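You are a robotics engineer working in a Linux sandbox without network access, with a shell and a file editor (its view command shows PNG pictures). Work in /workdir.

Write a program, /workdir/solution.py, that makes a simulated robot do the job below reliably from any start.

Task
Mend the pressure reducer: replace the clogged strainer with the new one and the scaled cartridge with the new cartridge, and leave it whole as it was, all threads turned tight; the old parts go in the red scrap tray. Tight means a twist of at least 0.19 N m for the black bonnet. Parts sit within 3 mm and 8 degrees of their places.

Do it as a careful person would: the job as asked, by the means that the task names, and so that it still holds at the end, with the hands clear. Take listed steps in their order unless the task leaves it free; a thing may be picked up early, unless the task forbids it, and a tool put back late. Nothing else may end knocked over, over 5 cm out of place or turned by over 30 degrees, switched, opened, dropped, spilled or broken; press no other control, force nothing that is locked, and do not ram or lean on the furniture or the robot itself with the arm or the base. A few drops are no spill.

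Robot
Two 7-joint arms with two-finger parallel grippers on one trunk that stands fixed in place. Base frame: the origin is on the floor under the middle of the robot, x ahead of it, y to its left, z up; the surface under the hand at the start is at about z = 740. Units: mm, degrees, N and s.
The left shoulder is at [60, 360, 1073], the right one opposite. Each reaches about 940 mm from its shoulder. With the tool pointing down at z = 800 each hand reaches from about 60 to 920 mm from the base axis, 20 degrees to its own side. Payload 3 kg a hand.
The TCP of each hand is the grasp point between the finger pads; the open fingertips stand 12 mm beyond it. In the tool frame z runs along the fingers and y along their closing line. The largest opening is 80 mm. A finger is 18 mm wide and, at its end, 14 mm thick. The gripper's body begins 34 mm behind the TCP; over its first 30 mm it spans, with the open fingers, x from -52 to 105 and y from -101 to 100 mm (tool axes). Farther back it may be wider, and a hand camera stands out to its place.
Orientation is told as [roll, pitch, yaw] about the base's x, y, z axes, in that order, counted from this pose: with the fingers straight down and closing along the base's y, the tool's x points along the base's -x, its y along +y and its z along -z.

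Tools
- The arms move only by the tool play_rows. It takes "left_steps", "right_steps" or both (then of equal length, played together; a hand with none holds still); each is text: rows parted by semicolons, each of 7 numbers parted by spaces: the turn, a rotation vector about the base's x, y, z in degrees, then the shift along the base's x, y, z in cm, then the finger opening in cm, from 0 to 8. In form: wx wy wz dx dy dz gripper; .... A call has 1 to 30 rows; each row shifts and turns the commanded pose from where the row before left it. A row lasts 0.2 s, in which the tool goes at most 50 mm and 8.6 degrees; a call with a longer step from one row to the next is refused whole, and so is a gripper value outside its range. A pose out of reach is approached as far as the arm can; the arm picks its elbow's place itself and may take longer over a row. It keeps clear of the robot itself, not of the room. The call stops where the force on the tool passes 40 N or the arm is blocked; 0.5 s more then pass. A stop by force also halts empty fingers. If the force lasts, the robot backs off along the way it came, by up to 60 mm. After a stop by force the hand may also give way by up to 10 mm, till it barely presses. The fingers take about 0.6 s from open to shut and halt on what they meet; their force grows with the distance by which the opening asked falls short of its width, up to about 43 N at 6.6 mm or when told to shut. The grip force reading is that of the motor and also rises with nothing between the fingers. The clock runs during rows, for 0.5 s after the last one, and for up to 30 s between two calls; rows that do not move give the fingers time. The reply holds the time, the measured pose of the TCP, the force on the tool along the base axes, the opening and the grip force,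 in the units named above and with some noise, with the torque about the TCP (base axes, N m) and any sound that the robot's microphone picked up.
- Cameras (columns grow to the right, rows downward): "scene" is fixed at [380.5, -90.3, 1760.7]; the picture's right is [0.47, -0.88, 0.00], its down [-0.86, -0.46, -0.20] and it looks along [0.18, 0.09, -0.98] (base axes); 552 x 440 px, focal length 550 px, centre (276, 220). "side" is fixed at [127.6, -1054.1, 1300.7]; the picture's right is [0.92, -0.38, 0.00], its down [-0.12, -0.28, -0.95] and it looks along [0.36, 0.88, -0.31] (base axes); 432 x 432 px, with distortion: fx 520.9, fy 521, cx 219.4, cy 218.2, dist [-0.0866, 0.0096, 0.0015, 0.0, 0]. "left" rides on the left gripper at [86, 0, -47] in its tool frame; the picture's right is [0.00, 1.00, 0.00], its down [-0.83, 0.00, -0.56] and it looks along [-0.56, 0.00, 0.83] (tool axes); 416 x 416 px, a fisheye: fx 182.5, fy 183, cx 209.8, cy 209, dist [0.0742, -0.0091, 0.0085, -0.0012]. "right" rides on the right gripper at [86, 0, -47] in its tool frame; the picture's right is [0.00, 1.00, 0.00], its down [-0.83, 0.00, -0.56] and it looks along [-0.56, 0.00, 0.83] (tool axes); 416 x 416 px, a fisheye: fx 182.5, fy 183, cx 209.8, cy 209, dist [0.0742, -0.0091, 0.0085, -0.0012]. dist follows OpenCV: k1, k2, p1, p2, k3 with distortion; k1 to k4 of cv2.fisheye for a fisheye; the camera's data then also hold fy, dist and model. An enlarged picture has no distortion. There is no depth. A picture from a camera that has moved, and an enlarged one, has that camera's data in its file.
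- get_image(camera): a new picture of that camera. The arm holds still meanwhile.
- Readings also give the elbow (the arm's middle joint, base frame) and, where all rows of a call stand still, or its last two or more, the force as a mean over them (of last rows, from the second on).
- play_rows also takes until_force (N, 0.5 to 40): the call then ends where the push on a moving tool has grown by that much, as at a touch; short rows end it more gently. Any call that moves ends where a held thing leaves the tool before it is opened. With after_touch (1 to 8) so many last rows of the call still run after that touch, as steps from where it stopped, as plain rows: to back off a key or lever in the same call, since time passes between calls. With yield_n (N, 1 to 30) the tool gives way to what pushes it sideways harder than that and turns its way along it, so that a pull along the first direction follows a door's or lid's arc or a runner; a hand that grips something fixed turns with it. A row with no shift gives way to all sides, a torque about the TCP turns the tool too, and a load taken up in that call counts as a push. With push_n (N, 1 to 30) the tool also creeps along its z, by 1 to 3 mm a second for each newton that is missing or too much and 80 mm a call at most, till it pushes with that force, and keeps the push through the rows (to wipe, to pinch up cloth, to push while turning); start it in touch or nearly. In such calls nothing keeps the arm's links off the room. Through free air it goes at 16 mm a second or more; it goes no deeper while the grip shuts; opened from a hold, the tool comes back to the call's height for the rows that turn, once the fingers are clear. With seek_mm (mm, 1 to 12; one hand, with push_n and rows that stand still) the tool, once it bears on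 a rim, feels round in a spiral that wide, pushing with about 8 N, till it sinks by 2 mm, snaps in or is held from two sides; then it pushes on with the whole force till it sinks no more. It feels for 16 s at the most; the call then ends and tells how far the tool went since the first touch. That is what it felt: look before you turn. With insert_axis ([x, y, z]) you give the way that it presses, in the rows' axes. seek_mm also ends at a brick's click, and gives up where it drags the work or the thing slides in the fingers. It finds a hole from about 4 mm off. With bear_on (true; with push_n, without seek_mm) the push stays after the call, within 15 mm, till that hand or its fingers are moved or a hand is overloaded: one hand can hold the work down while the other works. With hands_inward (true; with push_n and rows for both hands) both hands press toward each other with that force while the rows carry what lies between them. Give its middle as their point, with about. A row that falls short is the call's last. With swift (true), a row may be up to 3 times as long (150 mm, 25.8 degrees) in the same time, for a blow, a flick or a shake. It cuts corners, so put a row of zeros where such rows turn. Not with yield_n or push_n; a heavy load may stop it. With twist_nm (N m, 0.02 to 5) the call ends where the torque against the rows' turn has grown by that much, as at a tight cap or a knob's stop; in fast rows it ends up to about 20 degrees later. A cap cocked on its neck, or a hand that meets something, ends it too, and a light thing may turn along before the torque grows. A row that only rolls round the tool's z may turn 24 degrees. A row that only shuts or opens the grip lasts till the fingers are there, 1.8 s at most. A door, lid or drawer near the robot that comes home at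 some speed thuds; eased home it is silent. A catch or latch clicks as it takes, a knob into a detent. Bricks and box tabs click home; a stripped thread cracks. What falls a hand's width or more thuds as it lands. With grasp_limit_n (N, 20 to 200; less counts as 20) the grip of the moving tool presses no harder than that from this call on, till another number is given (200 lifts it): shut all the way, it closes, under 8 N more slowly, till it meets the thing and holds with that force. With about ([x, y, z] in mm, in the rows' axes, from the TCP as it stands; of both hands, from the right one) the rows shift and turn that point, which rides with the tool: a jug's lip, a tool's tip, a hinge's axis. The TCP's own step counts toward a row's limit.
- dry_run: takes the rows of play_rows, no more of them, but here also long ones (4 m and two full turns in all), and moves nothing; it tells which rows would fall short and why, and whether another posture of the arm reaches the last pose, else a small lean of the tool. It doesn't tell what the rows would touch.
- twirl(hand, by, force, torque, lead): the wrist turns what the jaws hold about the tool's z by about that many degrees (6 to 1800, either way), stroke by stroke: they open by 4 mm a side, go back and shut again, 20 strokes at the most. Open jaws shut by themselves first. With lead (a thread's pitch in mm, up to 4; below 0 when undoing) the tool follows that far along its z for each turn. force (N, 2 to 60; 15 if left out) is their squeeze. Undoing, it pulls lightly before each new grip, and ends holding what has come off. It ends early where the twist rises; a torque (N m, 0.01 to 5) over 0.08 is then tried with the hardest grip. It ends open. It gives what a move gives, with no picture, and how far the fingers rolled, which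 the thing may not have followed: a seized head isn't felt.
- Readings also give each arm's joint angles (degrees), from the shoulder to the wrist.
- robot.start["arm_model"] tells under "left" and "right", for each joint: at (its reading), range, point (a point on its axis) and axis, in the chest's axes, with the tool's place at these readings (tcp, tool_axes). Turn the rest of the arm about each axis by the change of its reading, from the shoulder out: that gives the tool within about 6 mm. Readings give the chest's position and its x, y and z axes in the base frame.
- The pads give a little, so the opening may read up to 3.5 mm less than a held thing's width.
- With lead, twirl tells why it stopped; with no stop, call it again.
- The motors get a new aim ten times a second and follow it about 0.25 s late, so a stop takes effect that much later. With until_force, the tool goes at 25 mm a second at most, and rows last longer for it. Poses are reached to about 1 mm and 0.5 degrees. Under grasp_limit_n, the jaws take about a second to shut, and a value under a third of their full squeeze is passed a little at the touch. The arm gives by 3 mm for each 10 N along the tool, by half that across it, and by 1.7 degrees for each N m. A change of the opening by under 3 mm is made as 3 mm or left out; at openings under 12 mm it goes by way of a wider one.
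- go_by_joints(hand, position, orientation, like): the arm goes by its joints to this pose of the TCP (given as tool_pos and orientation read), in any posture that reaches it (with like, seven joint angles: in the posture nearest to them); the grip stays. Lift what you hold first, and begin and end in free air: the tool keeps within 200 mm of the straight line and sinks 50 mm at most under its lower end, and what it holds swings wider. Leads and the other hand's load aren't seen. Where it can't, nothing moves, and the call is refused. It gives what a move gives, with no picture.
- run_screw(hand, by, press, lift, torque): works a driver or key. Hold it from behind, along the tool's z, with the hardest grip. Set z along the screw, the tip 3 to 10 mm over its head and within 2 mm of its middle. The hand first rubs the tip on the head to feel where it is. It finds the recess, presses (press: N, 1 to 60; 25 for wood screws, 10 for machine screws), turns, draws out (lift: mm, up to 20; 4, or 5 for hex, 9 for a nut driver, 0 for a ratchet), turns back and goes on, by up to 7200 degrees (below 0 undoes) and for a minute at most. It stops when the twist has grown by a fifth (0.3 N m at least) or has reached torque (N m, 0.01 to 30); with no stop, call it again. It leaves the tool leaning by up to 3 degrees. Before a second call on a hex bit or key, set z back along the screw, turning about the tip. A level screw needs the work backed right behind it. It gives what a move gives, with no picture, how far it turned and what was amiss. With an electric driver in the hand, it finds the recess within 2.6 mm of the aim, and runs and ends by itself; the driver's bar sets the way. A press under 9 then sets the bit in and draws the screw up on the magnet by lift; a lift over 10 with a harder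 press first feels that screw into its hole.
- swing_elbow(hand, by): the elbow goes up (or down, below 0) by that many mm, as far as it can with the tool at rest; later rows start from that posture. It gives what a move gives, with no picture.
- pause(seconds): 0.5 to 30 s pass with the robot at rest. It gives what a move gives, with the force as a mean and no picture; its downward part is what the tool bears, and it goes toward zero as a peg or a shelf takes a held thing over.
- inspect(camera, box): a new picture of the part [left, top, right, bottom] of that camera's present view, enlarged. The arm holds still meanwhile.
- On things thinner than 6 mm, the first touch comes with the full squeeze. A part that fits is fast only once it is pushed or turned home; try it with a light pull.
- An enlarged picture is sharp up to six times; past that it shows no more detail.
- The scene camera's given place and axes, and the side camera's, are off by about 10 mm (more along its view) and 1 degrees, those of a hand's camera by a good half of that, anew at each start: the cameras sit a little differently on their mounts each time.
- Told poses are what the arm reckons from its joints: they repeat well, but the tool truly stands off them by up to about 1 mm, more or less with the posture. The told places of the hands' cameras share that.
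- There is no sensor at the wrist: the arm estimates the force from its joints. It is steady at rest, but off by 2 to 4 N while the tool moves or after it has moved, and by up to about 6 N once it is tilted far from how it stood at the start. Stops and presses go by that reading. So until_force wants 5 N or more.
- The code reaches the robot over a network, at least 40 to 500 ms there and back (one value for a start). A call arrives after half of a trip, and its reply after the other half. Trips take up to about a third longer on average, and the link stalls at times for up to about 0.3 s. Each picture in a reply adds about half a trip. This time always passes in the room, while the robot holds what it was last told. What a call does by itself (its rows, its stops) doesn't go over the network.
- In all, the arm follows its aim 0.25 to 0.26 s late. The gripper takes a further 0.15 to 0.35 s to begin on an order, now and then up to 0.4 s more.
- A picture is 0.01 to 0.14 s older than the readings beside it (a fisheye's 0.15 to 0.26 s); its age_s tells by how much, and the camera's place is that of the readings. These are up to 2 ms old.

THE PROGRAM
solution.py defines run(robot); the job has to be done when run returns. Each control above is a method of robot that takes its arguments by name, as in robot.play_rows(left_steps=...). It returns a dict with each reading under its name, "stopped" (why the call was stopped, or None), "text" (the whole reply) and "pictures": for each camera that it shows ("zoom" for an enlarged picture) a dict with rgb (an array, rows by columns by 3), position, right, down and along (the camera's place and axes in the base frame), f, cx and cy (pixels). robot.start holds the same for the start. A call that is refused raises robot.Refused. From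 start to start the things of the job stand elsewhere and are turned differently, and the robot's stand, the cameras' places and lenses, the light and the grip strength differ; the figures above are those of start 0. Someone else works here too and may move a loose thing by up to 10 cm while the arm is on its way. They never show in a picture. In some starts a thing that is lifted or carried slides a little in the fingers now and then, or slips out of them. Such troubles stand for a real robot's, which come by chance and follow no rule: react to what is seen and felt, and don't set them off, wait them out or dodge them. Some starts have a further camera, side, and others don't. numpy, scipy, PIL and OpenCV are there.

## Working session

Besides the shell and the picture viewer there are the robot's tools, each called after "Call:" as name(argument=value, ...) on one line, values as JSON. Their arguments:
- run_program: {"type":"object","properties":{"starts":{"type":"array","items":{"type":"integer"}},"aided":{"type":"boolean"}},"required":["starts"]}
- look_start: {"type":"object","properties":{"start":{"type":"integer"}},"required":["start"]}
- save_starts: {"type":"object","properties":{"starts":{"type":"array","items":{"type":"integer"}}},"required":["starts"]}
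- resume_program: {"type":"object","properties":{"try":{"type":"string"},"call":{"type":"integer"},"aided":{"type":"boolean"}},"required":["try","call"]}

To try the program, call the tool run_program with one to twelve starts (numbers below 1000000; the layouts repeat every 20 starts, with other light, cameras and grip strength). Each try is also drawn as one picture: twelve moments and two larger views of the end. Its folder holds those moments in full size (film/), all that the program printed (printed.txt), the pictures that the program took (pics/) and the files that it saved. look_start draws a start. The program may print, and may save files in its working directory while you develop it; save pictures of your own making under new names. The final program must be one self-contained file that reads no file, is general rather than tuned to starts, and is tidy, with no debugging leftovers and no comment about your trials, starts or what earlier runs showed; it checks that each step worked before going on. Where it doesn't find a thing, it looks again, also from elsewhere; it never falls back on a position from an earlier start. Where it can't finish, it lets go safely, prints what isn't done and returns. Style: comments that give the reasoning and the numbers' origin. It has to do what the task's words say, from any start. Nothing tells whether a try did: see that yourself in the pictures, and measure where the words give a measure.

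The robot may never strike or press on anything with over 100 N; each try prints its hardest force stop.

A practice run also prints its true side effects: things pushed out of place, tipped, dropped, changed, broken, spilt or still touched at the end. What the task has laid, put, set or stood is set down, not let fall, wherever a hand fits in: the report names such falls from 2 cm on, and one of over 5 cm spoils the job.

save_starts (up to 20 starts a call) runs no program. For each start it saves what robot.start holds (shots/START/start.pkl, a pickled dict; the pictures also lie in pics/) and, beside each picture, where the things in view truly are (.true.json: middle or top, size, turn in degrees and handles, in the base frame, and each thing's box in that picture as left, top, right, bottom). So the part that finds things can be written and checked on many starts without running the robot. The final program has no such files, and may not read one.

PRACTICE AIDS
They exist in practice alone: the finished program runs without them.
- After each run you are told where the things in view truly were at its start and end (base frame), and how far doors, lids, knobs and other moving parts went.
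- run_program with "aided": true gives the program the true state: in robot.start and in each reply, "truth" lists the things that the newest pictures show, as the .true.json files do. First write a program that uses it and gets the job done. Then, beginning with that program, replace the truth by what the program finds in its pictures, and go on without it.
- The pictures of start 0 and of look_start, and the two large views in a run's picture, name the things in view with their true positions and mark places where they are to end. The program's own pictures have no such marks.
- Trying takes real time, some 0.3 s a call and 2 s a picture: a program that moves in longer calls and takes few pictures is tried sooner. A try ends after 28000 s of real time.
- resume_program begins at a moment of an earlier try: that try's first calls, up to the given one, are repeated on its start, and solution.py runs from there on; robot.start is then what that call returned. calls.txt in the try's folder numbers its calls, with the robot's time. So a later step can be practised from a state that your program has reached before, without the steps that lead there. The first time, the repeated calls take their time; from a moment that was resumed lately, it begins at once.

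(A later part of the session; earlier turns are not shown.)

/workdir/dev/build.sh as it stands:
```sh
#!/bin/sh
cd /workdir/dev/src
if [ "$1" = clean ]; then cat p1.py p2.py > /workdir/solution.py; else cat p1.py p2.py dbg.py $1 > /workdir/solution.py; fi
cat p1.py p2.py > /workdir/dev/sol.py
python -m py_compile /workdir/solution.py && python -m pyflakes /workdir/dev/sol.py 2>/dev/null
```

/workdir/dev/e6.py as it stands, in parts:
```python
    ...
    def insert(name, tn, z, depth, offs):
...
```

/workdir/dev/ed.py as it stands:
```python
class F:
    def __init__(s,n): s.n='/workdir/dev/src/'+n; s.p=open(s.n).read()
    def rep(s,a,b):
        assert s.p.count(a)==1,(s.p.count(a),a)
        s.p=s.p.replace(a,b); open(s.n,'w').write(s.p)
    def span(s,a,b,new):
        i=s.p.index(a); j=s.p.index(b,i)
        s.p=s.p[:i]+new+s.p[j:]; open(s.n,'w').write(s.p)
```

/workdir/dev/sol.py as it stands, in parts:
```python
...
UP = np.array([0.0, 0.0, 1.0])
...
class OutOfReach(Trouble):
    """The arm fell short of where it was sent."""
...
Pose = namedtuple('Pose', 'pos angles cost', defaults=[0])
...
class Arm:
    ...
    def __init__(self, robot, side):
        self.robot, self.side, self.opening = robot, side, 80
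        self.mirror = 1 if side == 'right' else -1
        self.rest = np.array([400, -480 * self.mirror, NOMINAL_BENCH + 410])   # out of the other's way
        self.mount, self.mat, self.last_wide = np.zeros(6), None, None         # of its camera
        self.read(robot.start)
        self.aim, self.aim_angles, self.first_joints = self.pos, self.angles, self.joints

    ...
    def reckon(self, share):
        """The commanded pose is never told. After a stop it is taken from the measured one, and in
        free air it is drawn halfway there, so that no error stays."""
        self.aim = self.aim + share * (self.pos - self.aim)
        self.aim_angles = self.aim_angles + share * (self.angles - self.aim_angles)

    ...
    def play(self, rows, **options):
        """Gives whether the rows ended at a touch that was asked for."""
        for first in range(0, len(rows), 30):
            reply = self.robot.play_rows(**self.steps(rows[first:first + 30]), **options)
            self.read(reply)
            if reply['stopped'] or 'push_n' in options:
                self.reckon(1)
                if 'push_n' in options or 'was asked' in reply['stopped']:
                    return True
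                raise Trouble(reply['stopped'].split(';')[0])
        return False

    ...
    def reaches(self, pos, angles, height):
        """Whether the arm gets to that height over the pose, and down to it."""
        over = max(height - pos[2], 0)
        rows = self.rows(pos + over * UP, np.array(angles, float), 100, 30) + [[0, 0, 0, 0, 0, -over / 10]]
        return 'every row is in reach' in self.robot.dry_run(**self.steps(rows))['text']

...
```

Call:
run_program(starts=[2368,2370,2361,2363,2367,2378], aided=true)

```text
start 2368: the program ran to its end; ended at 1421 s after 699 calls; force stops 0; side effects: none; picture: runs/059_start2368/film.png
truly, at the start (base frame, mm): new strainer middle [425.0, -87.0, 759.0], turned -178.0 degrees; new cartridge middle [549.0, -234.0, 769.0], turned 153.0 degrees; black bonnet middle [535.0, -85.0, 857.0], turned -90.0 degrees; scrap top [491.0, 93.0, 744.0], turned -86.0 degrees; long cut tube middle [592.0, 210.0, 754.0], turned 0.0 degrees; long cut tube middle [640.0, 210.0, 754.0], turned 0.0 degrees; red-handled ball valve middle [504.0, 299.0, 765.0], turned -84.0 degrees; long cut tube middle [688.0, 210.0, 754.0], turned 0.0 degrees; red scrap tray middle [491.0, 93.0, 754.0], turned -86.0 degrees; bright copper tee middle [447.0, 236.0, 749.0], turned 175.0 degrees; bright end cap middle [452.0, 345.0, 747.0], turned 90.0 degrees; bright copper elbow middle [517.0, 406.0, 749.0], turned 155.0 degrees; bright end cap middle [444.0, 400.0, 747.0], turned 90.0 degrees
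truly, at the end (base frame, mm): new strainer middle [536.0, -85.0, 803.0], turned -178.0 degrees; new cartridge middle [536.0, -85.0, 818.0], turned 153.0 degrees; black bonnet middle [535.0, -85.0, 857.0], turned -73.0 degrees; clogged strainer middle [515.0, 96.0, 763.0], turned -90.0 degrees; scaled cartridge middle [469.0, 93.0, 773.0], turned -90.0 degrees; scrap top [491.0, 93.0, 744.0], turned -86.0 degrees; red scrap tray middle [491.0, 93.0, 754.0], turned -86.0 degrees; long cut tube middle [592.0, 210.0, 754.0], turned 0.0 degrees; bright copper tee middle [447.0, 236.0, 749.0], turned 175.0 degrees; long cut tube middle [640.0, 210.0, 754.0], turned 0.0 degrees; red-handled ball valve middle [504.0, 299.0, 765.0], turned -84.0 degrees; long cut tube middle [688.0, 210.0, 754.0], turned 0.0 degrees; bright end cap middle [452.0, 345.0, 747.0], turned 90.0 degrees; blue-handled ball valve middle [484.0, 512.0, 765.0], turned -98.0 degrees; pressure reducer leaflet middle [809.0, -82.0, 873.0], turned -107.0 degrees; bright end cap middle [450.0, 455.0, 747.0], turned 90.0 degrees
Trouble: the held thing left the tool
Trouble: the spring plate had to be pushed into the open
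Trouble: the held thing left the tool
Trouble: it is not where it was
Trouble: the held thing left the tool
Trouble: the held thing left the tool
Trouble: the new cartridge may have been moved
The bonnet sinks no more and bears a twist of 0.38 N m.
Done.

start 2370: the program ran to its end; ended at 798 s after 547 calls; force stops 0; side effects: none; picture: runs/059_start2370/film.png
truly, at the start (base frame, mm): new strainer middle [660.0, -15.0, 759.0], turned 33.0 degrees; new cartridge middle [672.0, 65.0, 769.0], turned -63.0 degrees; black bonnet middle [535.0, 15.0, 857.0], turned -90.0 degrees; scrap top [469.0, 217.0, 744.0], turned -86.0 degrees; long cut tube middle [640.0, 310.0, 754.0], turned 0.0 degrees; long cut tube middle [592.0, 310.0, 754.0], turned 0.0 degrees; long cut tube middle [688.0, 310.0, 754.0], turned 0.0 degrees; pressure reducer leaflet middle [870.0, 3.0, 873.0], turned -91.0 degrees
truly, at the end (base frame, mm): new strainer middle [536.0, 15.0, 803.0], turned 34.0 degrees; new cartridge middle [536.0, 16.0, 818.0], turned -63.0 degrees; black bonnet middle [535.0, 15.0, 857.0], turned 92.0 degrees; clogged strainer middle [494.0, 219.0, 763.0], turned -89.0 degrees; scaled cartridge middle [445.0, 217.0, 773.0], turned -90.0 degrees; scrap top [469.0, 217.0, 744.0], turned -86.0 degrees; red scrap tray middle [469.0, 217.0, 754.0], turned -86.0 degrees; long cut tube middle [592.0, 310.0, 754.0], turned 0.0 degrees; bright copper tee middle [447.0, 336.0, 749.0], turned 175.0 degrees; red-handled ball valve middle [504.0, 399.0, 765.0], turned -84.0 degrees; long cut tube middle [640.0, 310.0, 754.0], turned 0.0 degrees; long cut tube middle [688.0, 310.0, 754.0], turned 0.0 degrees; bright end cap middle [452.0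, 445.0, 747.0], turned 90.0 degrees; bright end cap middle [444.0, 500.0, 747.0], turned 90.0 degrees; bright copper elbow middle [518.0, 506.0, 749.0], turned 155.0 degrees; bright end cap middle [450.0, 555.0, 747.0], turned 90.0 degrees
Trouble: the held thing left the tool
Trouble: the held thing left the tool
Trouble: the held thing left the tool
Trouble: the held thing left the tool
The bonnet sinks no more and bears a twist of 0.40 N m.
Done.

start 2361: the program ran to its end; ended at 1674 s after 894 calls; force stops 0; side effects: none; picture: runs/059_start2361/film.png
truly, at the start (base frame, mm): new strainer middle [481.0, -183.0, 759.0], turned 10.0 degrees; new cartridge middle [585.0, -136.0, 769.0], turned -48.0 degrees; black bonnet middle [485.0, -35.0, 857.0], turned -90.0 degrees; scrap top [421.0, 159.0, 744.0], turned -109.0 degrees; long cut tube middle [590.0, 260.0, 754.0], turned 0.0 degrees; long cut tube middle [638.0, 260.0, 754.0], turned 0.0 degrees; long cut tube middle [542.0, 260.0, 754.0], turned 0.0 degrees; red-handled ball valve middle [454.0, 349.0, 765.0], turned -84.0 degrees; red scrap tray middle [421.0, 159.0, 754.0], turned -109.0 degrees; pressure reducer leaflet middle [821.0, -10.0, 873.0], turned -83.0 degrees; bright copper tee middle [397.0, 286.0, 749.0], turned 175.0 degrees; blue soldering case middle [695.0, -520.0, 759.0], turned -90.0 degrees
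truly, at the end (base frame, mm): new strainer middle [485.0, -35.0, 803.0], turned 11.0 degrees; new cartridge middle [485.0, -35.0, 818.0], turned -47.0 degrees; black bonnet middle [485.0, -35.0, 857.0], turned 91.0 degrees; clogged strainer middle [445.0, 151.0, 763.0], turned -9.0 degrees; scaled cartridge middle [398.0, 168.0, 773.0], turned -90.0 degrees; scrap top [421.0, 159.0, 744.0], turned -109.0 degrees; red scrap tray middle [421.0, 159.0, 754.0], turned -109.0 degrees; long cut tube middle [542.0, 260.0, 754.0], turned 0.0 degrees; bright copper tee middle [397.0, 286.0, 749.0], turned 175.0 degrees; long cut tube middle [590.0, 260.0, 754.0], turned 0.0 degrees; red-handled ball valve middle [454.0, 349.0, 765.0], turned -84.0 degrees; long cut tube middle [638.0, 260.0, 754.0], turned 0.0 degrees; bright end cap middle [402.0, 395.0, 747.0], turned 90.0 degrees; blue-handled ball valve middle [434.0, 562.0, 765.0], turned -98.0 degrees; bright end cap middle [400.0, 505.0, 747.0], turned 90.0 degrees; bright end cap middle [394.0, 450.0, 747.0], turned 90.0 degrees
Trouble: the held thing left the tool
Trouble: the held thing left the tool
Trouble: the held thing left the tool
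Trouble: the old strainer had to be pushed into the open
Trouble: the held thing left the tool
Trouble: the old strainer had to be pushed into the open
Trouble: the arm fell short
Trouble: the arm fell short
Trouble: the arm fell short
The bonnet sinks no more and bears a twist of 0.52 N m.
Done.

start 2363: the program ran to its end; ended at 864 s after 666 calls; force stops 0; side effects: none; picture: runs/059_start2363/film.png
truly, at the start (base frame, mm): new strainer middle [568.0, -181.0, 759.0], turned 88.0 degrees; new cartridge middle [695.0, -132.0, 769.0], turned 8.0 degrees; black bonnet middle [535.0, -35.0, 857.0], turned -90.0 degrees; scrap top [487.0, 174.0, 744.0], turned -54.0 degrees; red scrap tray middle [487.0, 174.0, 754.0], turned -54.0 degrees; long cut tube middle [592.0, 260.0, 754.0], turned 0.0 degrees; long cut tube middle [640.0, 260.0, 754.0], turned 0.0 degrees; bright copper tee middle [447.0, 286.0, 749.0], turned 175.0 degrees; red-handled ball valve middle [504.0, 349.0, 765.0], turned -84.0 degrees; long cut tube middle [688.0, 260.0, 754.0], turned 0.0 degrees
truly, at the end (base frame, mm): new strainer middle [568.0, -181.0, 759.0], turned 88.0 degrees; new cartridge middle [695.0, -132.0, 769.0], turned 8.0 degrees; yellow slip ring middle [536.0, -35.0, 833.0], turned -90.0 degrees; red valve spring middle [535.0, -35.0, 852.0], turned -90.0 degrees; brass spring plate middle [536.0, -35.0, 876.0], turned -90.0 degrees; black bonnet middle [610.0, 60.0, 762.0], turned 94.0 degrees; scaled cartridge middle [535.0, -35.0, 818.0], turned -90.0 degrees; scrap top [487.0, 174.0, 744.0], turned -54.0 degrees; red scrap tray middle [487.0, 174.0, 754.0], turned -54.0 degrees; long cut tube middle [592.0, 260.0, 754.0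], turned 0.0 degrees; long cut tube middle [640.0, 260.0, 754.0], turned 0.0 degrees; long cut tube middle [688.0, 260.0, 754.0], turned 0.0 degrees; pressure reducer leaflet middle [854.0, -30.0, 873.0], turned -92.0 degrees; bright copper tee middle [447.0, 286.0, 749.0], turned 175.0 degrees; red-handled ball valve middle [504.0, 349.0, 765.0], turned -84.0 degrees; blue-handled ball valve middle [484.0, 562.0, 765.0], turned -98.0 degrees
Trouble: the held thing left the tool
Trouble: the arm fell short
Trouble: the arm fell short
Trouble: the arm fell short
Trouble: the arm fell short
Trouble: the arm fell short
Trouble: the arm fell short
Trouble: the arm fell short
Trouble: the arm fell short
Trouble: the arm fell short
Trouble: the arm fell short
Trouble: the arm fell short
Trouble: the arm fell short
Trouble: the arm fell short
Trouble: the arm fell short
Trouble: the arm fell short
Trouble: the arm fell short
Trouble: the arm fell short
Trouble: the arm fell short
Trouble: the arm fell short
Trouble: the arm fell short
Trouble: the arm fell short
Trouble: the arm fell short
Trouble: the arm fell short
Trouble: the arm fell short
Trouble: the arm fell short
Trouble: the arm fell short
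Trouble: the arm fell short
Trouble: the arm fell short
Trouble: the arm fell short
Trouble: the arm fell short
Trouble: the arm fell short
Trouble: the arm fell short
Trouble: the arm fell short
Trouble: the arm fell short
Trouble: the arm fell short
Trouble: the arm fell short
Stopped: it keeps going wrong. Not done: take off the bonnet, take off the spring plate, take off the spring, take off the slip ring, scrap the old cartridge, scrap the old strainer, fit the new strainer, fit the new cartridge, fit the slip ring, fit the spring, fit the spring plate, fit the bonnet, tighten the bonnet

start 2367: the program ran to its end; ended at 1378 s after 742 calls; force stops 0; side effects: none; picture: runs/059_start2367/film.png
truly, at the start (base frame, mm): new strainer middle [438.0, -47.0, 759.0], turned -24.0 degrees; new cartridge middle [447.0, -186.0, 769.0], turned 124.0 degrees; black bonnet middle [535.0, -135.0, 857.0], turned -90.0 degrees; scrap top [691.0, -122.0, 744.0], turned -10.0 degrees; long cut tube middle [592.0, 160.0, 754.0], turned 0.0 degrees; red-handled ball valve middle [504.0, 249.0, 765.0], turned -84.0 degrees; bright copper tee middle [447.0, 186.0, 749.0], turned 175.0 degrees; long cut tube middle [640.0, 160.0, 754.0], turned 0.0 degrees; red scrap tray middle [691.0, -122.0, 754.0], turned -10.0 degrees
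truly, at the end (base frame, mm): new strainer middle [534.0, -135.0, 803.0], turned -25.0 degrees; new cartridge middle [534.0, -134.0, 818.0], turned 124.0 degrees; brass spring plate middle [533.0, -134.0, 876.0], turned -105.0 degrees; black bonnet middle [535.0, -135.0, 857.0], turned 93.0 degrees; clogged strainer middle [676.0, -145.0, 763.0], turned -90.0 degrees; scaled cartridge middle [697.0, -99.0, 773.0], turned -90.0 degrees; scrap top [691.0, -122.0, 744.0], turned -10.0 degrees; red scrap tray middle [691.0, -122.0, 754.0], turned -10.0 degrees; pressure reducer leaflet middle [913.0, -125.0, 873.0], turned -80.0 degrees; blue-handled ball valve middle [484.0, 462.0, 765.0], turned -98.0 degrees; medium cut tube middle [558.0, 522.0, 778.0], turned 90.0 degrees; bright copper tee middle [457.0, 534.0, 749.0], turned -172.0 degrees; bright end cap middle [450.0, 405.0, 747.0], turned 90.0 degrees; long cut tube middle [688.0, 160.0, 754.0], turned 0.0 degrees; long cut tube middle [640.0, 160.0, 754.0], turned 0.0 degrees; bright end cap middle [444.0, 350.0, 747.0], turned 90.0 degrees
Trouble: the held thing left the tool
Trouble: stopped in row 3 (right hand): the held thing left the tool
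Trouble: the held thing left the tool
Trouble: the new strainer may have been moved
Trouble: the held thing left the tool
The bonnet sinks no more and bears a twist of 0.48 N m.
Done.

start 2378: the program ran to its end; ended at 1623 s after 936 calls; force stops 0; side effects: none; picture: runs/059_start2378/film.png
truly, at the start (base frame, mm): new strainer middle [431.0, -142.0, 759.0], turned 62.0 degrees; new cartridge middle [391.0, 61.0, 769.0], turned 160.0 degrees; black bonnet middle [485.0, 15.0, 857.0], turned -90.0 degrees; scrap top [471.0, 189.0, 744.0], turned -78.0 degrees; long cut tube middle [638.0, 310.0, 754.0], turned 0.0 degrees; long cut tube middle [590.0, 310.0, 754.0], turned 0.0 degrees; long cut tube middle [542.0, 310.0, 754.0], turned 0.0 degrees; red-handled ball valve middle [454.0, 399.0, 765.0], turned -84.0 degrees; riser leaflet middle [849.0, 500.0, 873.0], turned -90.0 degrees; red scrap tray middle [471.0, 189.0, 754.0], turned -78.0 degrees; bright copper tee middle [397.0, 336.0, 749.0], turned 175.0 degrees; bright copper elbow middle [467.0, 506.0, 749.0], turned 155.0 degrees; bright end cap middle [402.0, 445.0, 747.0], turned 90.0 degrees; pressure reducer leaflet middle [864.0, 27.0, 873.0], turned -76.0 degrees
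truly, at the end (base frame, mm): new strainer middle [485.0, 15.0, 803.0], turned 67.0 degrees; new cartridge middle [485.0, 15.0, 818.0], turned 162.0 degrees; black bonnet middle [485.0, 15.0, 857.0], turned 91.0 degrees; clogged strainer middle [448.0, 182.0, 763.0], turned -135.0 degrees; scaled cartridge middle [495.0, 193.0, 773.0], turned -90.0 degrees; scrap top [471.0, 189.0, 744.0], turned -78.0 degrees; red scrap tray middle [471.0, 189.0, 754.0], turned -78.0 degrees; long cut tube middle [542.0, 310.0, 754.0], turned 0.0 degrees; bright copper tee middle [397.0, 336.0, 749.0], turned 175.0 degrees; long cut tube middle [590.0, 310.0, 754.0], turned 0.0 degrees; red-handled ball valve middle [454.0, 399.0, 765.0], turned -84.0 degrees; long cut tube middle [638.0, 310.0, 754.0], turned 0.0 degrees; bright end cap middle [402.0, 445.0, 747.0], turned 90.0 degrees; bright end cap middle [394.0, 500.0, 747.0], turned 90.0 degrees; bright end cap middle [400.0, 555.0, 747.0], turned 90.0 degrees; bright copper elbow middle [467.0, 506.0, 749.0], turned 155.0 degrees
Trouble: the held thing left the tool
Trouble: stopped in row 8 (right hand): the held thing left the tool
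Trouble: the held thing left the tool
Trouble: the spring plate had to be pushed into the open
Trouble: the spring plate had to be pushed into the open
Trouble: the spring plate had to be pushed into the open
Trouble: the spring plate had to be pushed into the open
Trouble: the spring plate had to be pushed into the open
Trouble: the spring plate had to be pushed into the open
Trouble: the spring plate had to be pushed into the open
Trouble: the spring plate had to be pushed into the open
Trouble: the spring plate had to be pushed into the open
Trouble: the spring plate had to be pushed into the open
Trouble: the spring plate had to be pushed into the open
Trouble: the held thing left the tool
Trouble: the held thing left the tool
Trouble: stopped in row 5 (right hand): the held thing left the tool
Trouble: stopped in row 3 (right hand): the held thing left the tool
The bonnet sinks no more and bears a twist of 0.54 N m.
Done.
```

```bash
cd /workdir; sed -n 34,110p runs/059_start2363/log.txt | cut -c1-230
```

```text
 119.1 SURVEY [534.6 -34.1 740.3] mount [2.66, 0.19, 6.27, -0.4, 0.16, 0.03] [-4.21, -1.9, -4.33, 0.82, -0.24, 0.83] pipes 91
 119.1 PICK BONNET r [ 630.5 -194.4  760.8] [-0.2  0.   0. ] 20.3
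 119.1     chose [534.6 -34.1 879.3] [0 0 5] cost 0.15 clear 20
 123.7     fit #33 bonnet sc 0.63 foot [535.  -34.3 806.1] tilt 0.1 shift [ 0.5 -0.2 -0.2] err [0.1 0.6 0.1] 0
 131.3   unscrew bonnet r [535.2 -34.2 878.8] [0.2 0.  5.2] 35.6
 131.3     fit #34 bonnet sc 0.59 foot [535.4 -33.9 806.4] tilt 0.2 shift [0.4 0.3 0.3] err [0.4 0.9 0.4] 0
 202.2   park bonnet r [534.8 -34.4 896.6] [  0.3  -0.1 184.9] 35.1
 202.2     chose [630.8 -98.1 812.7] [  0.   0. 185.] cost 2.14 clear 20
 202.2   spot tilt 0 [ 96. -64.   0.] [  0.   0. 185.] then [] cpu 0.4
 202.2   route bonnet [  0.5  -0.3 156.8] [80.   0.  90.4] [ 96.2 -64.   90.4] yaw 185.0 185.0 edge -156.0 cpu 0.07
 213.0 SLIP! bonnet [614.6, -34.5, 886.8]
 213.0 PRINT Trouble: the held thing left the tool
 213.0 RECOVER BONNET r [614.6 -34.5 886.8] [  0.    0.3 185. ] 0.0
 218.7 FIND BONNET r [614.3 -34.6 916.9] [  0.    0.3 185. ] 20.0
 218.7     idn #36 bonnet sc 0.17 foot [662.1  26.6 872.4] tilt 120.0 hd -130 shift [ 19.4  27.2 -18.5] err [ 23.9 -67.3  84.9] 97
 218.7     idn #37 bonnet sc 0.03 foot [398.8   6.3 760.6] tilt 64.8 hd -168 shift [-25.1 -13.1  -9. ] err [-256.4  -62.9   20.3] 97
 218.7     idn #38 bonnet sc 0.11 foot [554.3 -34.  742.9] tilt 0.5 shift [ 1.1 -0.9 -3.5] err [-56.1 -94.2  31.9] 97
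 218.7     idn #39 bonnet sc 0.54 foot [611.1  10.1 766. ] tilt 95.5 hd 94 shift [  1.5  10.9 -11.8] err [-2.   0.7 -0.8] 97
 218.7     idn #40 bonnet sc 0.28 foot [632.   15.9 796.1] tilt 121.4 hd 104 shift [-29.3  24.2 -21.7] err [11.3 -1.9  7.6] 97
 218.7     idn #41 bonnet sc 0.19 foot [637.   26.9 781.3] tilt 106.5 hd -179 shift [ 9.5 19.9 -6.1] err [-21.9 -34.2   4.9] 97
 218.7     idn #42 bonnet sc 0.03 foot [352.1  12.6 764.8] tilt 79.8 hd -10 shift [-13.1  -2.4 -17.8] err [-208.6  -56.5   11.8] 97
 218.7     idn #43 bonnet sc 0.1 foot [ 370.7 -116.4  763.6] tilt 65.8 hd 61 shift [-25.3  22.4  -7.2] err [-216.8 -135.7   22.5] 97
 218.7     idn #44 bonnet sc 0.31 foot [399.7 300.2 797.9] tilt 120.5 hd 123 shift [ -2.9 -28.8  -1.1] err [-234.3  277.    10. ] 97
 218.7     idn #45 bonnet sc 0.12 foot [ 361.3 -348.4  763.5] tilt 80.0 hd -105 shift [-30.  -18.9 -19.3] err [-261.4 -457.    10.3] 97
 218.7     idn #46 bonnet sc 0.04 foot [ 416.  -413.8  839.8] tilt 175.8 hd -142 shift [ 2.4 -2.  -2.3] err [-197.  -476.1   27. ] 97
 218.7   confirm r [614.3 -34.6 916.9] [  0.    0.3 185. ] 20.0
 268.0     idn #47 bonnet sc 0.54 foot [613.1   9.8 769.5] tilt 97.7 hd 94 shift [ 1.5 -0.5  1.5] err [-0.5  0.2  0.6] 97
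 268.0   found True cpu 42.46
 268.0   recheck spring plate r [608.1  61.2 867.3] [ 0.  -0.4  0.2] 20.0
 268.0   confirm r [608.1  61.2 867.3] [ 0.  -0.4  0.2] 20.0
 274.3     idn #48 spring plate sc 0.63 foot [535.1 -34.4 865.3] tilt 0.5 shift [ 0.5 -0.4 -0. ] err [-0.9  0.5  0.3] 0
 274.3 PICK BONNET r [534.9 -33.9 976.8] [0.2 0.  0.2] 20.0
 274.3      dry right hand would fall short: row 4, 5, 6 (row 4: the arm is stretched; short by 28.0 mm and 16.0 degrees; no clear postu
 274.3      dry right hand would fall short: row 4, 5, 6 (row 4: the arm is stretched; short by 29.0 mm and 16.0 degrees; no clear postu
 274.3      dry right hand would fall short: row 6 (row 6: the arm is stretched; short by 104.0 mm and 0.0 degrees; no clear posture rea
 274.3      dry right hand would fall short: row 6 (row 6: the arm is stretched; short by 70.0 mm and 0.0 degrees; no clear posture reac
 274.3      dry right hand would fall short: row 4, 5, 6 (row 4: the arm is stretched; short by 29.0 mm and 16.0 degrees; no clear postu
 274.3     chose [607.9  82.9 762.1] [ 0.  40.  94.1] cost 33.95 clear 16
 287.0     fit #50 bonnet sc 0.6 foot [613.   10.9 769.7] tilt 98.2 hd 94 shift [-0.3  1.  -0.1] err [-0.7  1.3  0.5] 97
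 291.7 PRINT Trouble: the arm fell short
 291.7 RECOVER NONE r [605.6  82.6 787. ] [-0.3 42.5 94. ] 61.1
 297.3 PICK BONNET r [606.2  82.5 817. ] [-0.3 42.5 94. ] 80.1
 297.3      dry right hand would fall short: row 1, 2, 3 (row 1: the arm is stretched; short by 34.0 mm and 5.0 degrees; no clear postur
 297.3      dry right hand would fall short: row 1, 2, 3 (row 1: the arm is stretched; short by 9.0 mm and 0.0 degrees; no clear posture
 297.3      dry right hand would fall short: row 1, 2, 3 (row 1: the arm is stretched; short by 9.0 mm and 1.0 degrees; no clear posture
 297.3      dry right hand would fall short: row 3 (row 3: the arm is stretched; short by 94.0 mm and 0.0 degrees; no clear posture reac
 297.3     chose [607.6  83.9 761.8] [ 0.  40.  94.3] cost 32.34 clear 16
 304.0     fit #52 bonnet sc 0.6 foot [613.1  10.8 769.7] tilt 98.2 hd 94 shift [ 0.1 -0.1  0. ] err [-0.6  1.2  0.5] 97
 308.8 PRINT Trouble: the arm fell short
 308.8 RECOVER NONE r [605.5  83.6 791.8] [-0.4 42.8 94.2] 61.1
 314.6 PICK BONNET r [605.7  83.3 822.2] [-0.4 42.8 94.2] 80.1
 314.6      dry right hand would fall short: row 1, 2, 3 (row 1: the arm is stretched; short by 34.0 mm and 5.0 degrees; no clear postur
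 314.6      dry right hand would fall short: row 1, 2, 3 (row 1: the arm is stretched; short by 12.0 mm and 1.0 degrees; no clear postur
 314.6      dry right hand would fall short: row 1, 2, 3 (row 1: the arm is stretched; short by 12.0 mm and 1.0 degrees; no clear postur
 314.6      dry right hand would fall short: row 3 (row 3: the arm is stretched; short by 94.0 mm and 0.0 degrees; no clear posture reac
 314.6     chose [607.7  83.8 761.8] [ 0.  40.  94.2] cost 32.34 clear 16
 320.8     fit #54 bonnet sc 0.57 foot [612.9  10.6 770. ] tilt 98.2 hd 94 shift [-0.2 -0.3  0.2] err [-0.8  0.9  0.7] 97
 324.9 PRINT Trouble: the arm fell short
 324.9 RECOVER NONE r [605.   82.2 794.5] [ 0.2 43.  94.3] 61.1
 330.5 PICK BONNET r [605.1  81.6 823.9] [ 0.2 43.1 94.3] 80.1
 330.5      dry right hand would fall short: row 1, 2, 3 (row 1: the arm is stretched; short by 32.0 mm and 5.0 degrees; no clear postur
 330.5      dry right hand would fall short: row 3 (row 3: the arm is stretched; short by 104.0 mm and 0.0 degrees; no clear posture rea
 330.5      dry right hand would fall short: row 3 (row 3: the arm is stretched; short by 70.0 mm and 0.0 degrees; no clear posture reac
 330.5      dry right hand would fall short: row 1, 2, 3 (row 1: the arm is stretched; short by 32.0 mm and 5.0 degrees; no clear postur
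 330.5     chose [607.5  83.6 762. ] [ 0.  40.  94.2] cost 32.37 clear 16
 336.8     fit #56 bonnet sc 0.58 foot [613.   10.8 769.8] tilt 98.2 hd 94 shift [ 0.1  0.2 -0.2] err [-0.7  1.1  0.5] 97
 341.1 PRINT Trouble: the arm fell short
 341.1 RECOVER NONE r [605.   82.8 791.2] [-0.4 42.9 94.1] 61.1
 346.9 PICK BONNET r [605.6  82.7 821.2] [-0.4 42.9 94.1] 80.1
 346.9      dry right hand would fall short: row 1, 2, 3 (row 1: the arm is stretched; short by 35.0 mm and 5.0 degrees; no clear postur
 346.9      dry right hand would fall short: row 1, 2, 3 (row 1: the arm is stretched; short by 12.0 mm and 1.0 degrees; no clear postur
 346.9      dry right hand would fall short: row 1, 2, 3 (row 1: the arm is stretched; short by 12.0 mm and 1.0 degrees; no clear postur
 346.9      dry right hand would fall short: row 3 (row 3: the arm is stretched; short by 94.0 mm and 0.0 degrees; no clear posture reac
 346.9     chose [607.6  83.8 761.8] [ 0.  40.  94.2] cost 32.37 clear 16
 353.2     fit #58 bonnet sc 0.55 foot [613.2  10.7 769.7] tilt 98.2 hd 94 shift [ 0.1 -0.1 -0. ] err [-0.6  1.   0.4] 97
 357.4 PRINT Trouble: the arm fell short
 357.4 RECOVER NONE r [604.9  82.2 794.8] [ 0.5 42.8 94.7] 61.1
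```

```bash
cd /workdir; grep -n -B8 -A6 "fell short" runs/059_start2361/log.txt | cut -c1-230 | head -70
```

```text
287- 989.9   confirm r [646.   49.4 797.2] [  0.  -20.1 -10. ] 20.0
288-1001.2     idn #143 old strainer sc 0.51 foot [621.6  31.3 753.1] tilt 80.8 hd 96 shift [ 0.9 -0.5 -0.5] err [ 0.5  0.4 -0.8] 82
289-1001.2   found True cpu 7.16
290-1001.2 PICK OLD STRAINER r [618.7  51.2 867.9] [ 0.1 -0.2  0.2] 20.0
291-1001.2      dry right hand would fall short: row 6 (row 6: the arm is stretched; short by 9.0 mm and 0.0 degrees; no clear posture reach
292-1001.2      dry right hand would fall short: row 3, 4, 5, 6 (row 3: the arm is stretched; short by 4.0 mm and 15.0 degrees; no clear pos
293-1001.2     chose [617.8  66.5 760.8] [ 0.  40.  96.2] cost 23.88 clear 16
294-1013.5     fit #145 old strainer sc 0.46 foot [621.   32.7 753. ] tilt 81.4 hd 96 shift [-0.5  1.5 -0.2] err [ 0.1  1.9 -1. ] 82
295:1019.7 PRINT Trouble: the arm fell short
296-1019.7 RECOVER NONE r [615.4  66.8 775.6] [-0.2 45.2 95.6] 50.0
297-1026.4 PICK OLD STRAINER r [615.5  67.1 805.3] [-0.2 45.2 95.6] 70.0
298-1026.4      dry right hand would fall short: row 3 (row 3: the arm is stretched; short by 12.0 mm and 0.0 degrees; no clear posture reac
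299-1026.4     chose [617.4  68.1 760.4] [ 0.  40.  95.8] cost 22.3 clear 16
300-1034.4     fit #147 old strainer sc 0.51 foot [620.9  32.4 753.6] tilt 82.9 hd 96 shift [-0.1 -0.2  0. ] err [-0.1  1.7 -1. ] 82
301:1041.0 PRINT Trouble: the arm fell short
302-1041.0 RECOVER NONE r [616.2  66.7 767.9] [-0.2 44.7 95.8] 50.0
303-1047.7 PICK OLD STRAINER r [615.7  66.6 798. ] [-0.2 44.7 95.8] 70.0
304-1047.7      dry right hand would fall short: row 3 (row 3: the arm is stretched; short by 12.0 mm and 0.0 degrees; no clear posture reac
305-1047.7     chose [617.2  67.9 760.1] [ 0.  40.  95.9] cost 23.22 clear 16
306-1055.7     fit #149 old strainer sc 0.52 foot [621.1  32.4 753.9] tilt 82.9 hd 96 shift [ 0.2 -0.   0.3] err [ 0.1  1.7 -0.7] 82
307:1062.3 PRINT Trouble: the arm fell short
308-1062.3 RECOVER NONE r [615.7  66.7 768. ] [ 0.  44.8 96.1] 50.0
309-1068.9 PICK OLD STRAINER r [616.5  66.7 798.1] [ 0.  44.8 96.1] 70.0
310-1068.9      dry right hand would fall short: row 3 (row 3: the arm is stretched; short by 12.0 mm and 0.0 degrees; no clear posture reac
311-1068.9     chose [617.5  67.9 760.4] [ 0.  40.  95.9] cost 23.19 clear 16
312-1076.8     fit #151 old strainer sc 0.51 foot [621.2  32.1 753.9] tilt 83.0 hd 96 shift [ 0.  -0.3 -0. ] err [ 0.2  1.4 -0.7] 82
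313-1085.5   park old strainer r [616.   66.7 768. ] [-0.2 44.7 96. ] 36.0
```

```bash
cd /workdir; grep -n "SLIP\|PRINT\|shove\|idn.*spring plate sc 0.[5-9]\|PLAN" runs/059_start2378/log.txt | cut -c1-170 | head -90
```

```text
61: 252.4 SLIP! spring plate [661.2, -0.7, 824.2]
62: 252.4 PRINT Trouble: the held thing left the tool
65: 257.8     idn #48 spring plate sc 0.59 foot [661.5  -3.7 745.3] tilt 51.1 hd -101 shift [ 0.5 -0.7  1.2] err [-0.2 -0.1  0.2] 51
67: 267.7     idn #49 spring plate sc 0.61 foot [660.9  -3.3 744.9] tilt 51.6 hd -100 shift [-0.4  0.3 -0.5] err [-0.6  0.2 -0.3] 51
89: 318.4     idn #61 spring plate sc 0.54 foot [ 632.  -114.3  743.7] tilt 51.7 hd -29 shift [ 2.7 10.1 -1.8] err [ 0.5 -0.5 -1.5] 51
90: 318.4     idn #62 spring plate sc 0.56 foot [ 632.  -114.3  743.6] tilt 51.7 hd -29 shift [10.7 -5.9 -2.6] err [ 0.5 -0.5 -1.6] 51
92: 337.7     idn #63 spring plate sc 0.54 foot [ 631.1 -113.8  745. ] tilt 51.3 hd -30 shift [-1.   0.4  1.5] err [-0.4 -0.1 -0.1] 51
102: 355.7 PRINT Trouble: stopped in row 8 (right hand): the held thing left the tool
107: 361.2     idn #69 spring plate sc 0.54 foot [ 644.  -118.8  755.2] tilt 117.1 hd -27 shift [-0.2  1.4 -1.1] err [ 0.7 -0.2 -0.8] 117
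135: 417.3 SLIP! spring plate [652.4, -106.6, 838.2]
136: 417.3 PRINT Trouble: the held thing left the tool
149: 466.7     idn #84 spring plate sc 0.57 foot [ 796.1 -172.3  756. ] tilt 116.4 hd 72 shift [ 0.9 -2.3 -1. ] err [-1.8  0.1  0.1] 116
155: 474.5   shove spring plate r [485.5  14.9 951.1] [ 0.1  0.1 -0.1] 20.0
156: 510.6 PRINT Trouble: the spring plate had to be pushed into the open
159: 516.0     idn #87 spring plate sc 0.58 foot [ 792.4 -170.1  755.2] tilt 116.9 hd 61 shift [-2.   1.5 -0.9] err [ 0.1  0.6 -0.8] 116
161: 522.8     idn #88 spring plate sc 0.53 foot [ 792.9 -170.7  756.3] tilt 117.0 hd 62 shift [ 0.4 -0.7  1.1] err [ 0.6 -0.1  0.3] 116
164: 522.8   shove spring plate r [ 796.5 -160.8  869.9] [ 0.1  0.  -0.1] 20.0
165: 547.9 PRINT Trouble: the spring plate had to be pushed into the open
168: 553.4     idn #90 spring plate sc 0.55 foot [ 787.2 -167.2  755.8] tilt 117.3 hd 49 shift [-3.9  2.2 -0.6] err [-1.4  1.1 -0.2] 116
170: 560.0     idn #91 spring plate sc 0.56 foot [ 788.2 -168.5  756.7] tilt 117.0 hd 50 shift [ 1.  -1.2  1. ] err [-0.4 -0.   0.8] 116
173: 560.0   shove spring plate r [ 793.6 -160.1  867.3] [ 0.  -0.2  0.1] 20.0
174: 583.8 PRINT Trouble: the spring plate had to be pushed into the open
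177: 589.3     idn #93 spring plate sc 0.59 foot [ 783.2 -167.7  755.2] tilt 115.5 hd 37 shift [-3.5 -0.7 -1.3] err [-0.9  0.3 -0.5] 116
179: 595.8     idn #94 spring plate sc 0.59 foot [ 783.8 -168.3  756.4] tilt 116.3 hd 36 shift [ 0.7 -0.8  1.1] err [-0.2 -0.5  0.5] 116
182: 595.8   shove spring plate r [ 790.7 -161.6  866.1] [-0.2  0.2 -0.1] 20.0
183: 612.0 PRINT Trouble: the spring plate had to be pushed into the open
186: 617.5     idn #96 spring plate sc 0.55 foot [ 779.7 -104.3  755.5] tilt 116.6 hd -40 shift [ 0.2 -2.1  0. ] err [-0.7  0.5 -0.4] 116
191: 624.0   shove spring plate r [ 787.2 -110.3  879.5] [ 0.1 -0.3  0.1] 20.0
192: 647.2 PRINT Trouble: the spring plate had to be pushed into the open
195: 652.7     idn #99 spring plate sc 0.57 foot [ 778.3 -109.1  755.4] tilt 116.1 hd -33 shift [-1.2 -3.5 -0.9] err [-0.4  0.6 -0.4] 117
200: 659.0   shove spring plate r [ 787.1 -113.9  866.8] [ 0.   0.2 -0.1] 20.0
201: 680.9 PRINT Trouble: the spring plate had to be pushed into the open
204: 686.4     idn #102 spring plate sc 0.55 foot [ 777.4 -113.2  755.4] tilt 115.6 hd -29 shift [-1.  -3.1 -1.5] err [ 0.   0.  -0.4] 117
205: 686.4     idn #103 spring plate sc 0.56 foot [ 777.5 -113.1  755.5] tilt 115.7 hd -29 shift [11.6 -3.9 -0.6] err [ 0.2  0.1 -0.3] 117
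210: 696.6   shove spring plate r [ 785.6 -117.8  866.5] [ 0.  -0.1  0.2] 20.0
211: 718.8 PRINT Trouble: the spring plate had to be pushed into the open
214: 724.2     idn #106 spring plate sc 0.55 foot [ 776.7 -117.   755.5] tilt 115.8 hd -29 shift [-0.6 -3.8 -2. ] err [-0.7  0.1 -0.2] 117
219: 730.9   shove spring plate r [ 784.9 -122.2  867.3] [ 0.1  0.1 -0.1] 20.0
220: 747.7 PRINT Trouble: the spring plate had to be pushed into the open
223: 753.1     idn #109 spring plate sc 0.55 foot [ 778.1 -166.   756.4] tilt 114.8 hd -32 shift [-0.2 -0.4  1. ] err [-1.4  0.6  0.8] 116
225: 760.4     idn #110 spring plate sc 0.51 foot [ 779.1 -166.9  756.6] tilt 116.9 hd -30 shift [ 1.  -0.4 -0.3] err [-0.4  0.2  0.6] 116
228: 760.4   shove spring plate r [ 787.1 -171.4  867.3] [ 0.  -0.2 -0.1] 20.0
229: 780.1 PRINT Trouble: the spring plate had to be pushed into the open
232: 785.4     idn #112 spring plate sc 0.59 foot [ 778.6 -257.   755.1] tilt 115.9 hd -36 shift [ 1.8 -2.2 -1. ] err [ 0.6  0.2 -0.7] 116
234: 792.1     idn #113 spring plate sc 0.52 foot [ 778.2 -257.1  755.5] tilt 117.3 hd -37 shift [-0.6 -0.2  0.2] err [-0.   0.  -0.5] 116
237: 792.1   shove spring plate r [ 786.9 -263.   867.4] [ 0.2 -0.1 -0.2] 20.0
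238: 808.9 PRINT Trouble: the spring plate had to be pushed into the open
242: 814.4     idn #116 spring plate sc 0.51 foot [ 772.1 -208.2  755.9] tilt 116.6 hd -39 shift [-9.  -1.7 -0.3] err [-1.2  0.7 -0.1] 116
246: 829.8     idn #119 spring plate sc 0.56 foot [ 773.6 -208.5  755.3] tilt 116.8 hd -39 shift [ 1.4 -0.4 -0.6] err [ 0.2  0.2 -0.7] 116
249: 829.8   shove spring plate r [ 780.  -214.1  867. ] [-0.1  0.1  0. ] 20.0
250: 847.0 PRINT Trouble: the spring plate had to be pushed into the open
253: 852.5     idn #121 spring plate sc 0.56 foot [ 746.9 -245.6  755.2] tilt 115.4 hd -43 shift [ 1.4  0.2 -1.8] err [ 0.3  0.6 -0.5] 116
255: 859.0     idn #122 spring plate sc 0.54 foot [ 746.9 -245.7  755.2] tilt 117.2 hd -42 shift [-0.2  0.1 -0.4] err [ 0.1  0.7 -0.8] 116
264: 893.4 SLIP! spring plate [617.1, 110.0, 834.2]
265: 893.4 PRINT Trouble: the held thing left the tool
269: 898.8     idn #127 spring plate sc 0.63 foot [597.9 119.2 740. ] tilt 0.2 shift [-0.8 -0.1 -0.4] err [-0.1  0.1 -0. ] 0
271: 912.7     idn #128 spring plate sc 0.62 foot [598.3 118.9 740.3] tilt 0.8 shift [ 0.4 -0.   0.3] err [0.2 0.1 0.3] 0
283: 958.5 SLIP! spring [613.9, -97.2, 858.0]
284: 958.5 PRINT Trouble: the held thing left the tool
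302:1028.0 PRINT Trouble: stopped in row 5 (right hand): the held thing left the tool
313:1080.0 PICK SLIP RING r [484.6  16.3 917.9] [-0.1 -0.2  0. ] 20.0
363:1226.0 PRINT Trouble: stopped in row 3 (right hand): the held thing left the tool
397:1317.9 PICK SLIP RING r [484.9  14.9 893.1] [-0.2  0.1  4.9] 50.3
472:1604.8 PRINT The bonnet sinks no more and bears a twist of 0.54 N m.
481:1618.3 PRINT Done.
```

```bash
cd /workdir/dev; cat > /tmp/e.py <<'E'
import sys; sys.path.insert(0,'/workdir/dev')
from ed import F
f=F('p2.py')
f.rep("""        self.mount, self.mat, self.last_wide = np.zeros(6), None, None         # of its camera
""","""        self.mount, self.mat, self.last_wide = np.zeros(6), None, None         # of its camera
        self.misses = []                                                       # poses that it fell short of
""")
f.rep("""            self.reckon(1)
            raise OutOfReach('the arm fell short')
""","""            self.reckon(1)
            self.misses.append(Pose(pos, angles))
            raise OutOfReach('the arm fell short')
""")
f.rep('''        """Whether the arm gets to that height over the pose, and down to it."""
        over = max(height - pos[2], 0)
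''','''        """Whether the arm gets to that height over the pose, and down to it. At the arm's limit a dry run
        can be too hopeful, so nothing is tried again within 15 mm and 8 degrees of a miss."""
        over = max(height - pos[2], 0)
        for miss in self.misses:
            if math.dist(miss.pos, np.clip(miss.pos, pos, pos + over * UP)) < 15 and math.dist(miss.angles, angles) < 8:
                return False
''')
E
python /tmp/e.py; ./build.sh x8.py; awk 'length>120' sol.py
```

```text
(no output)
```

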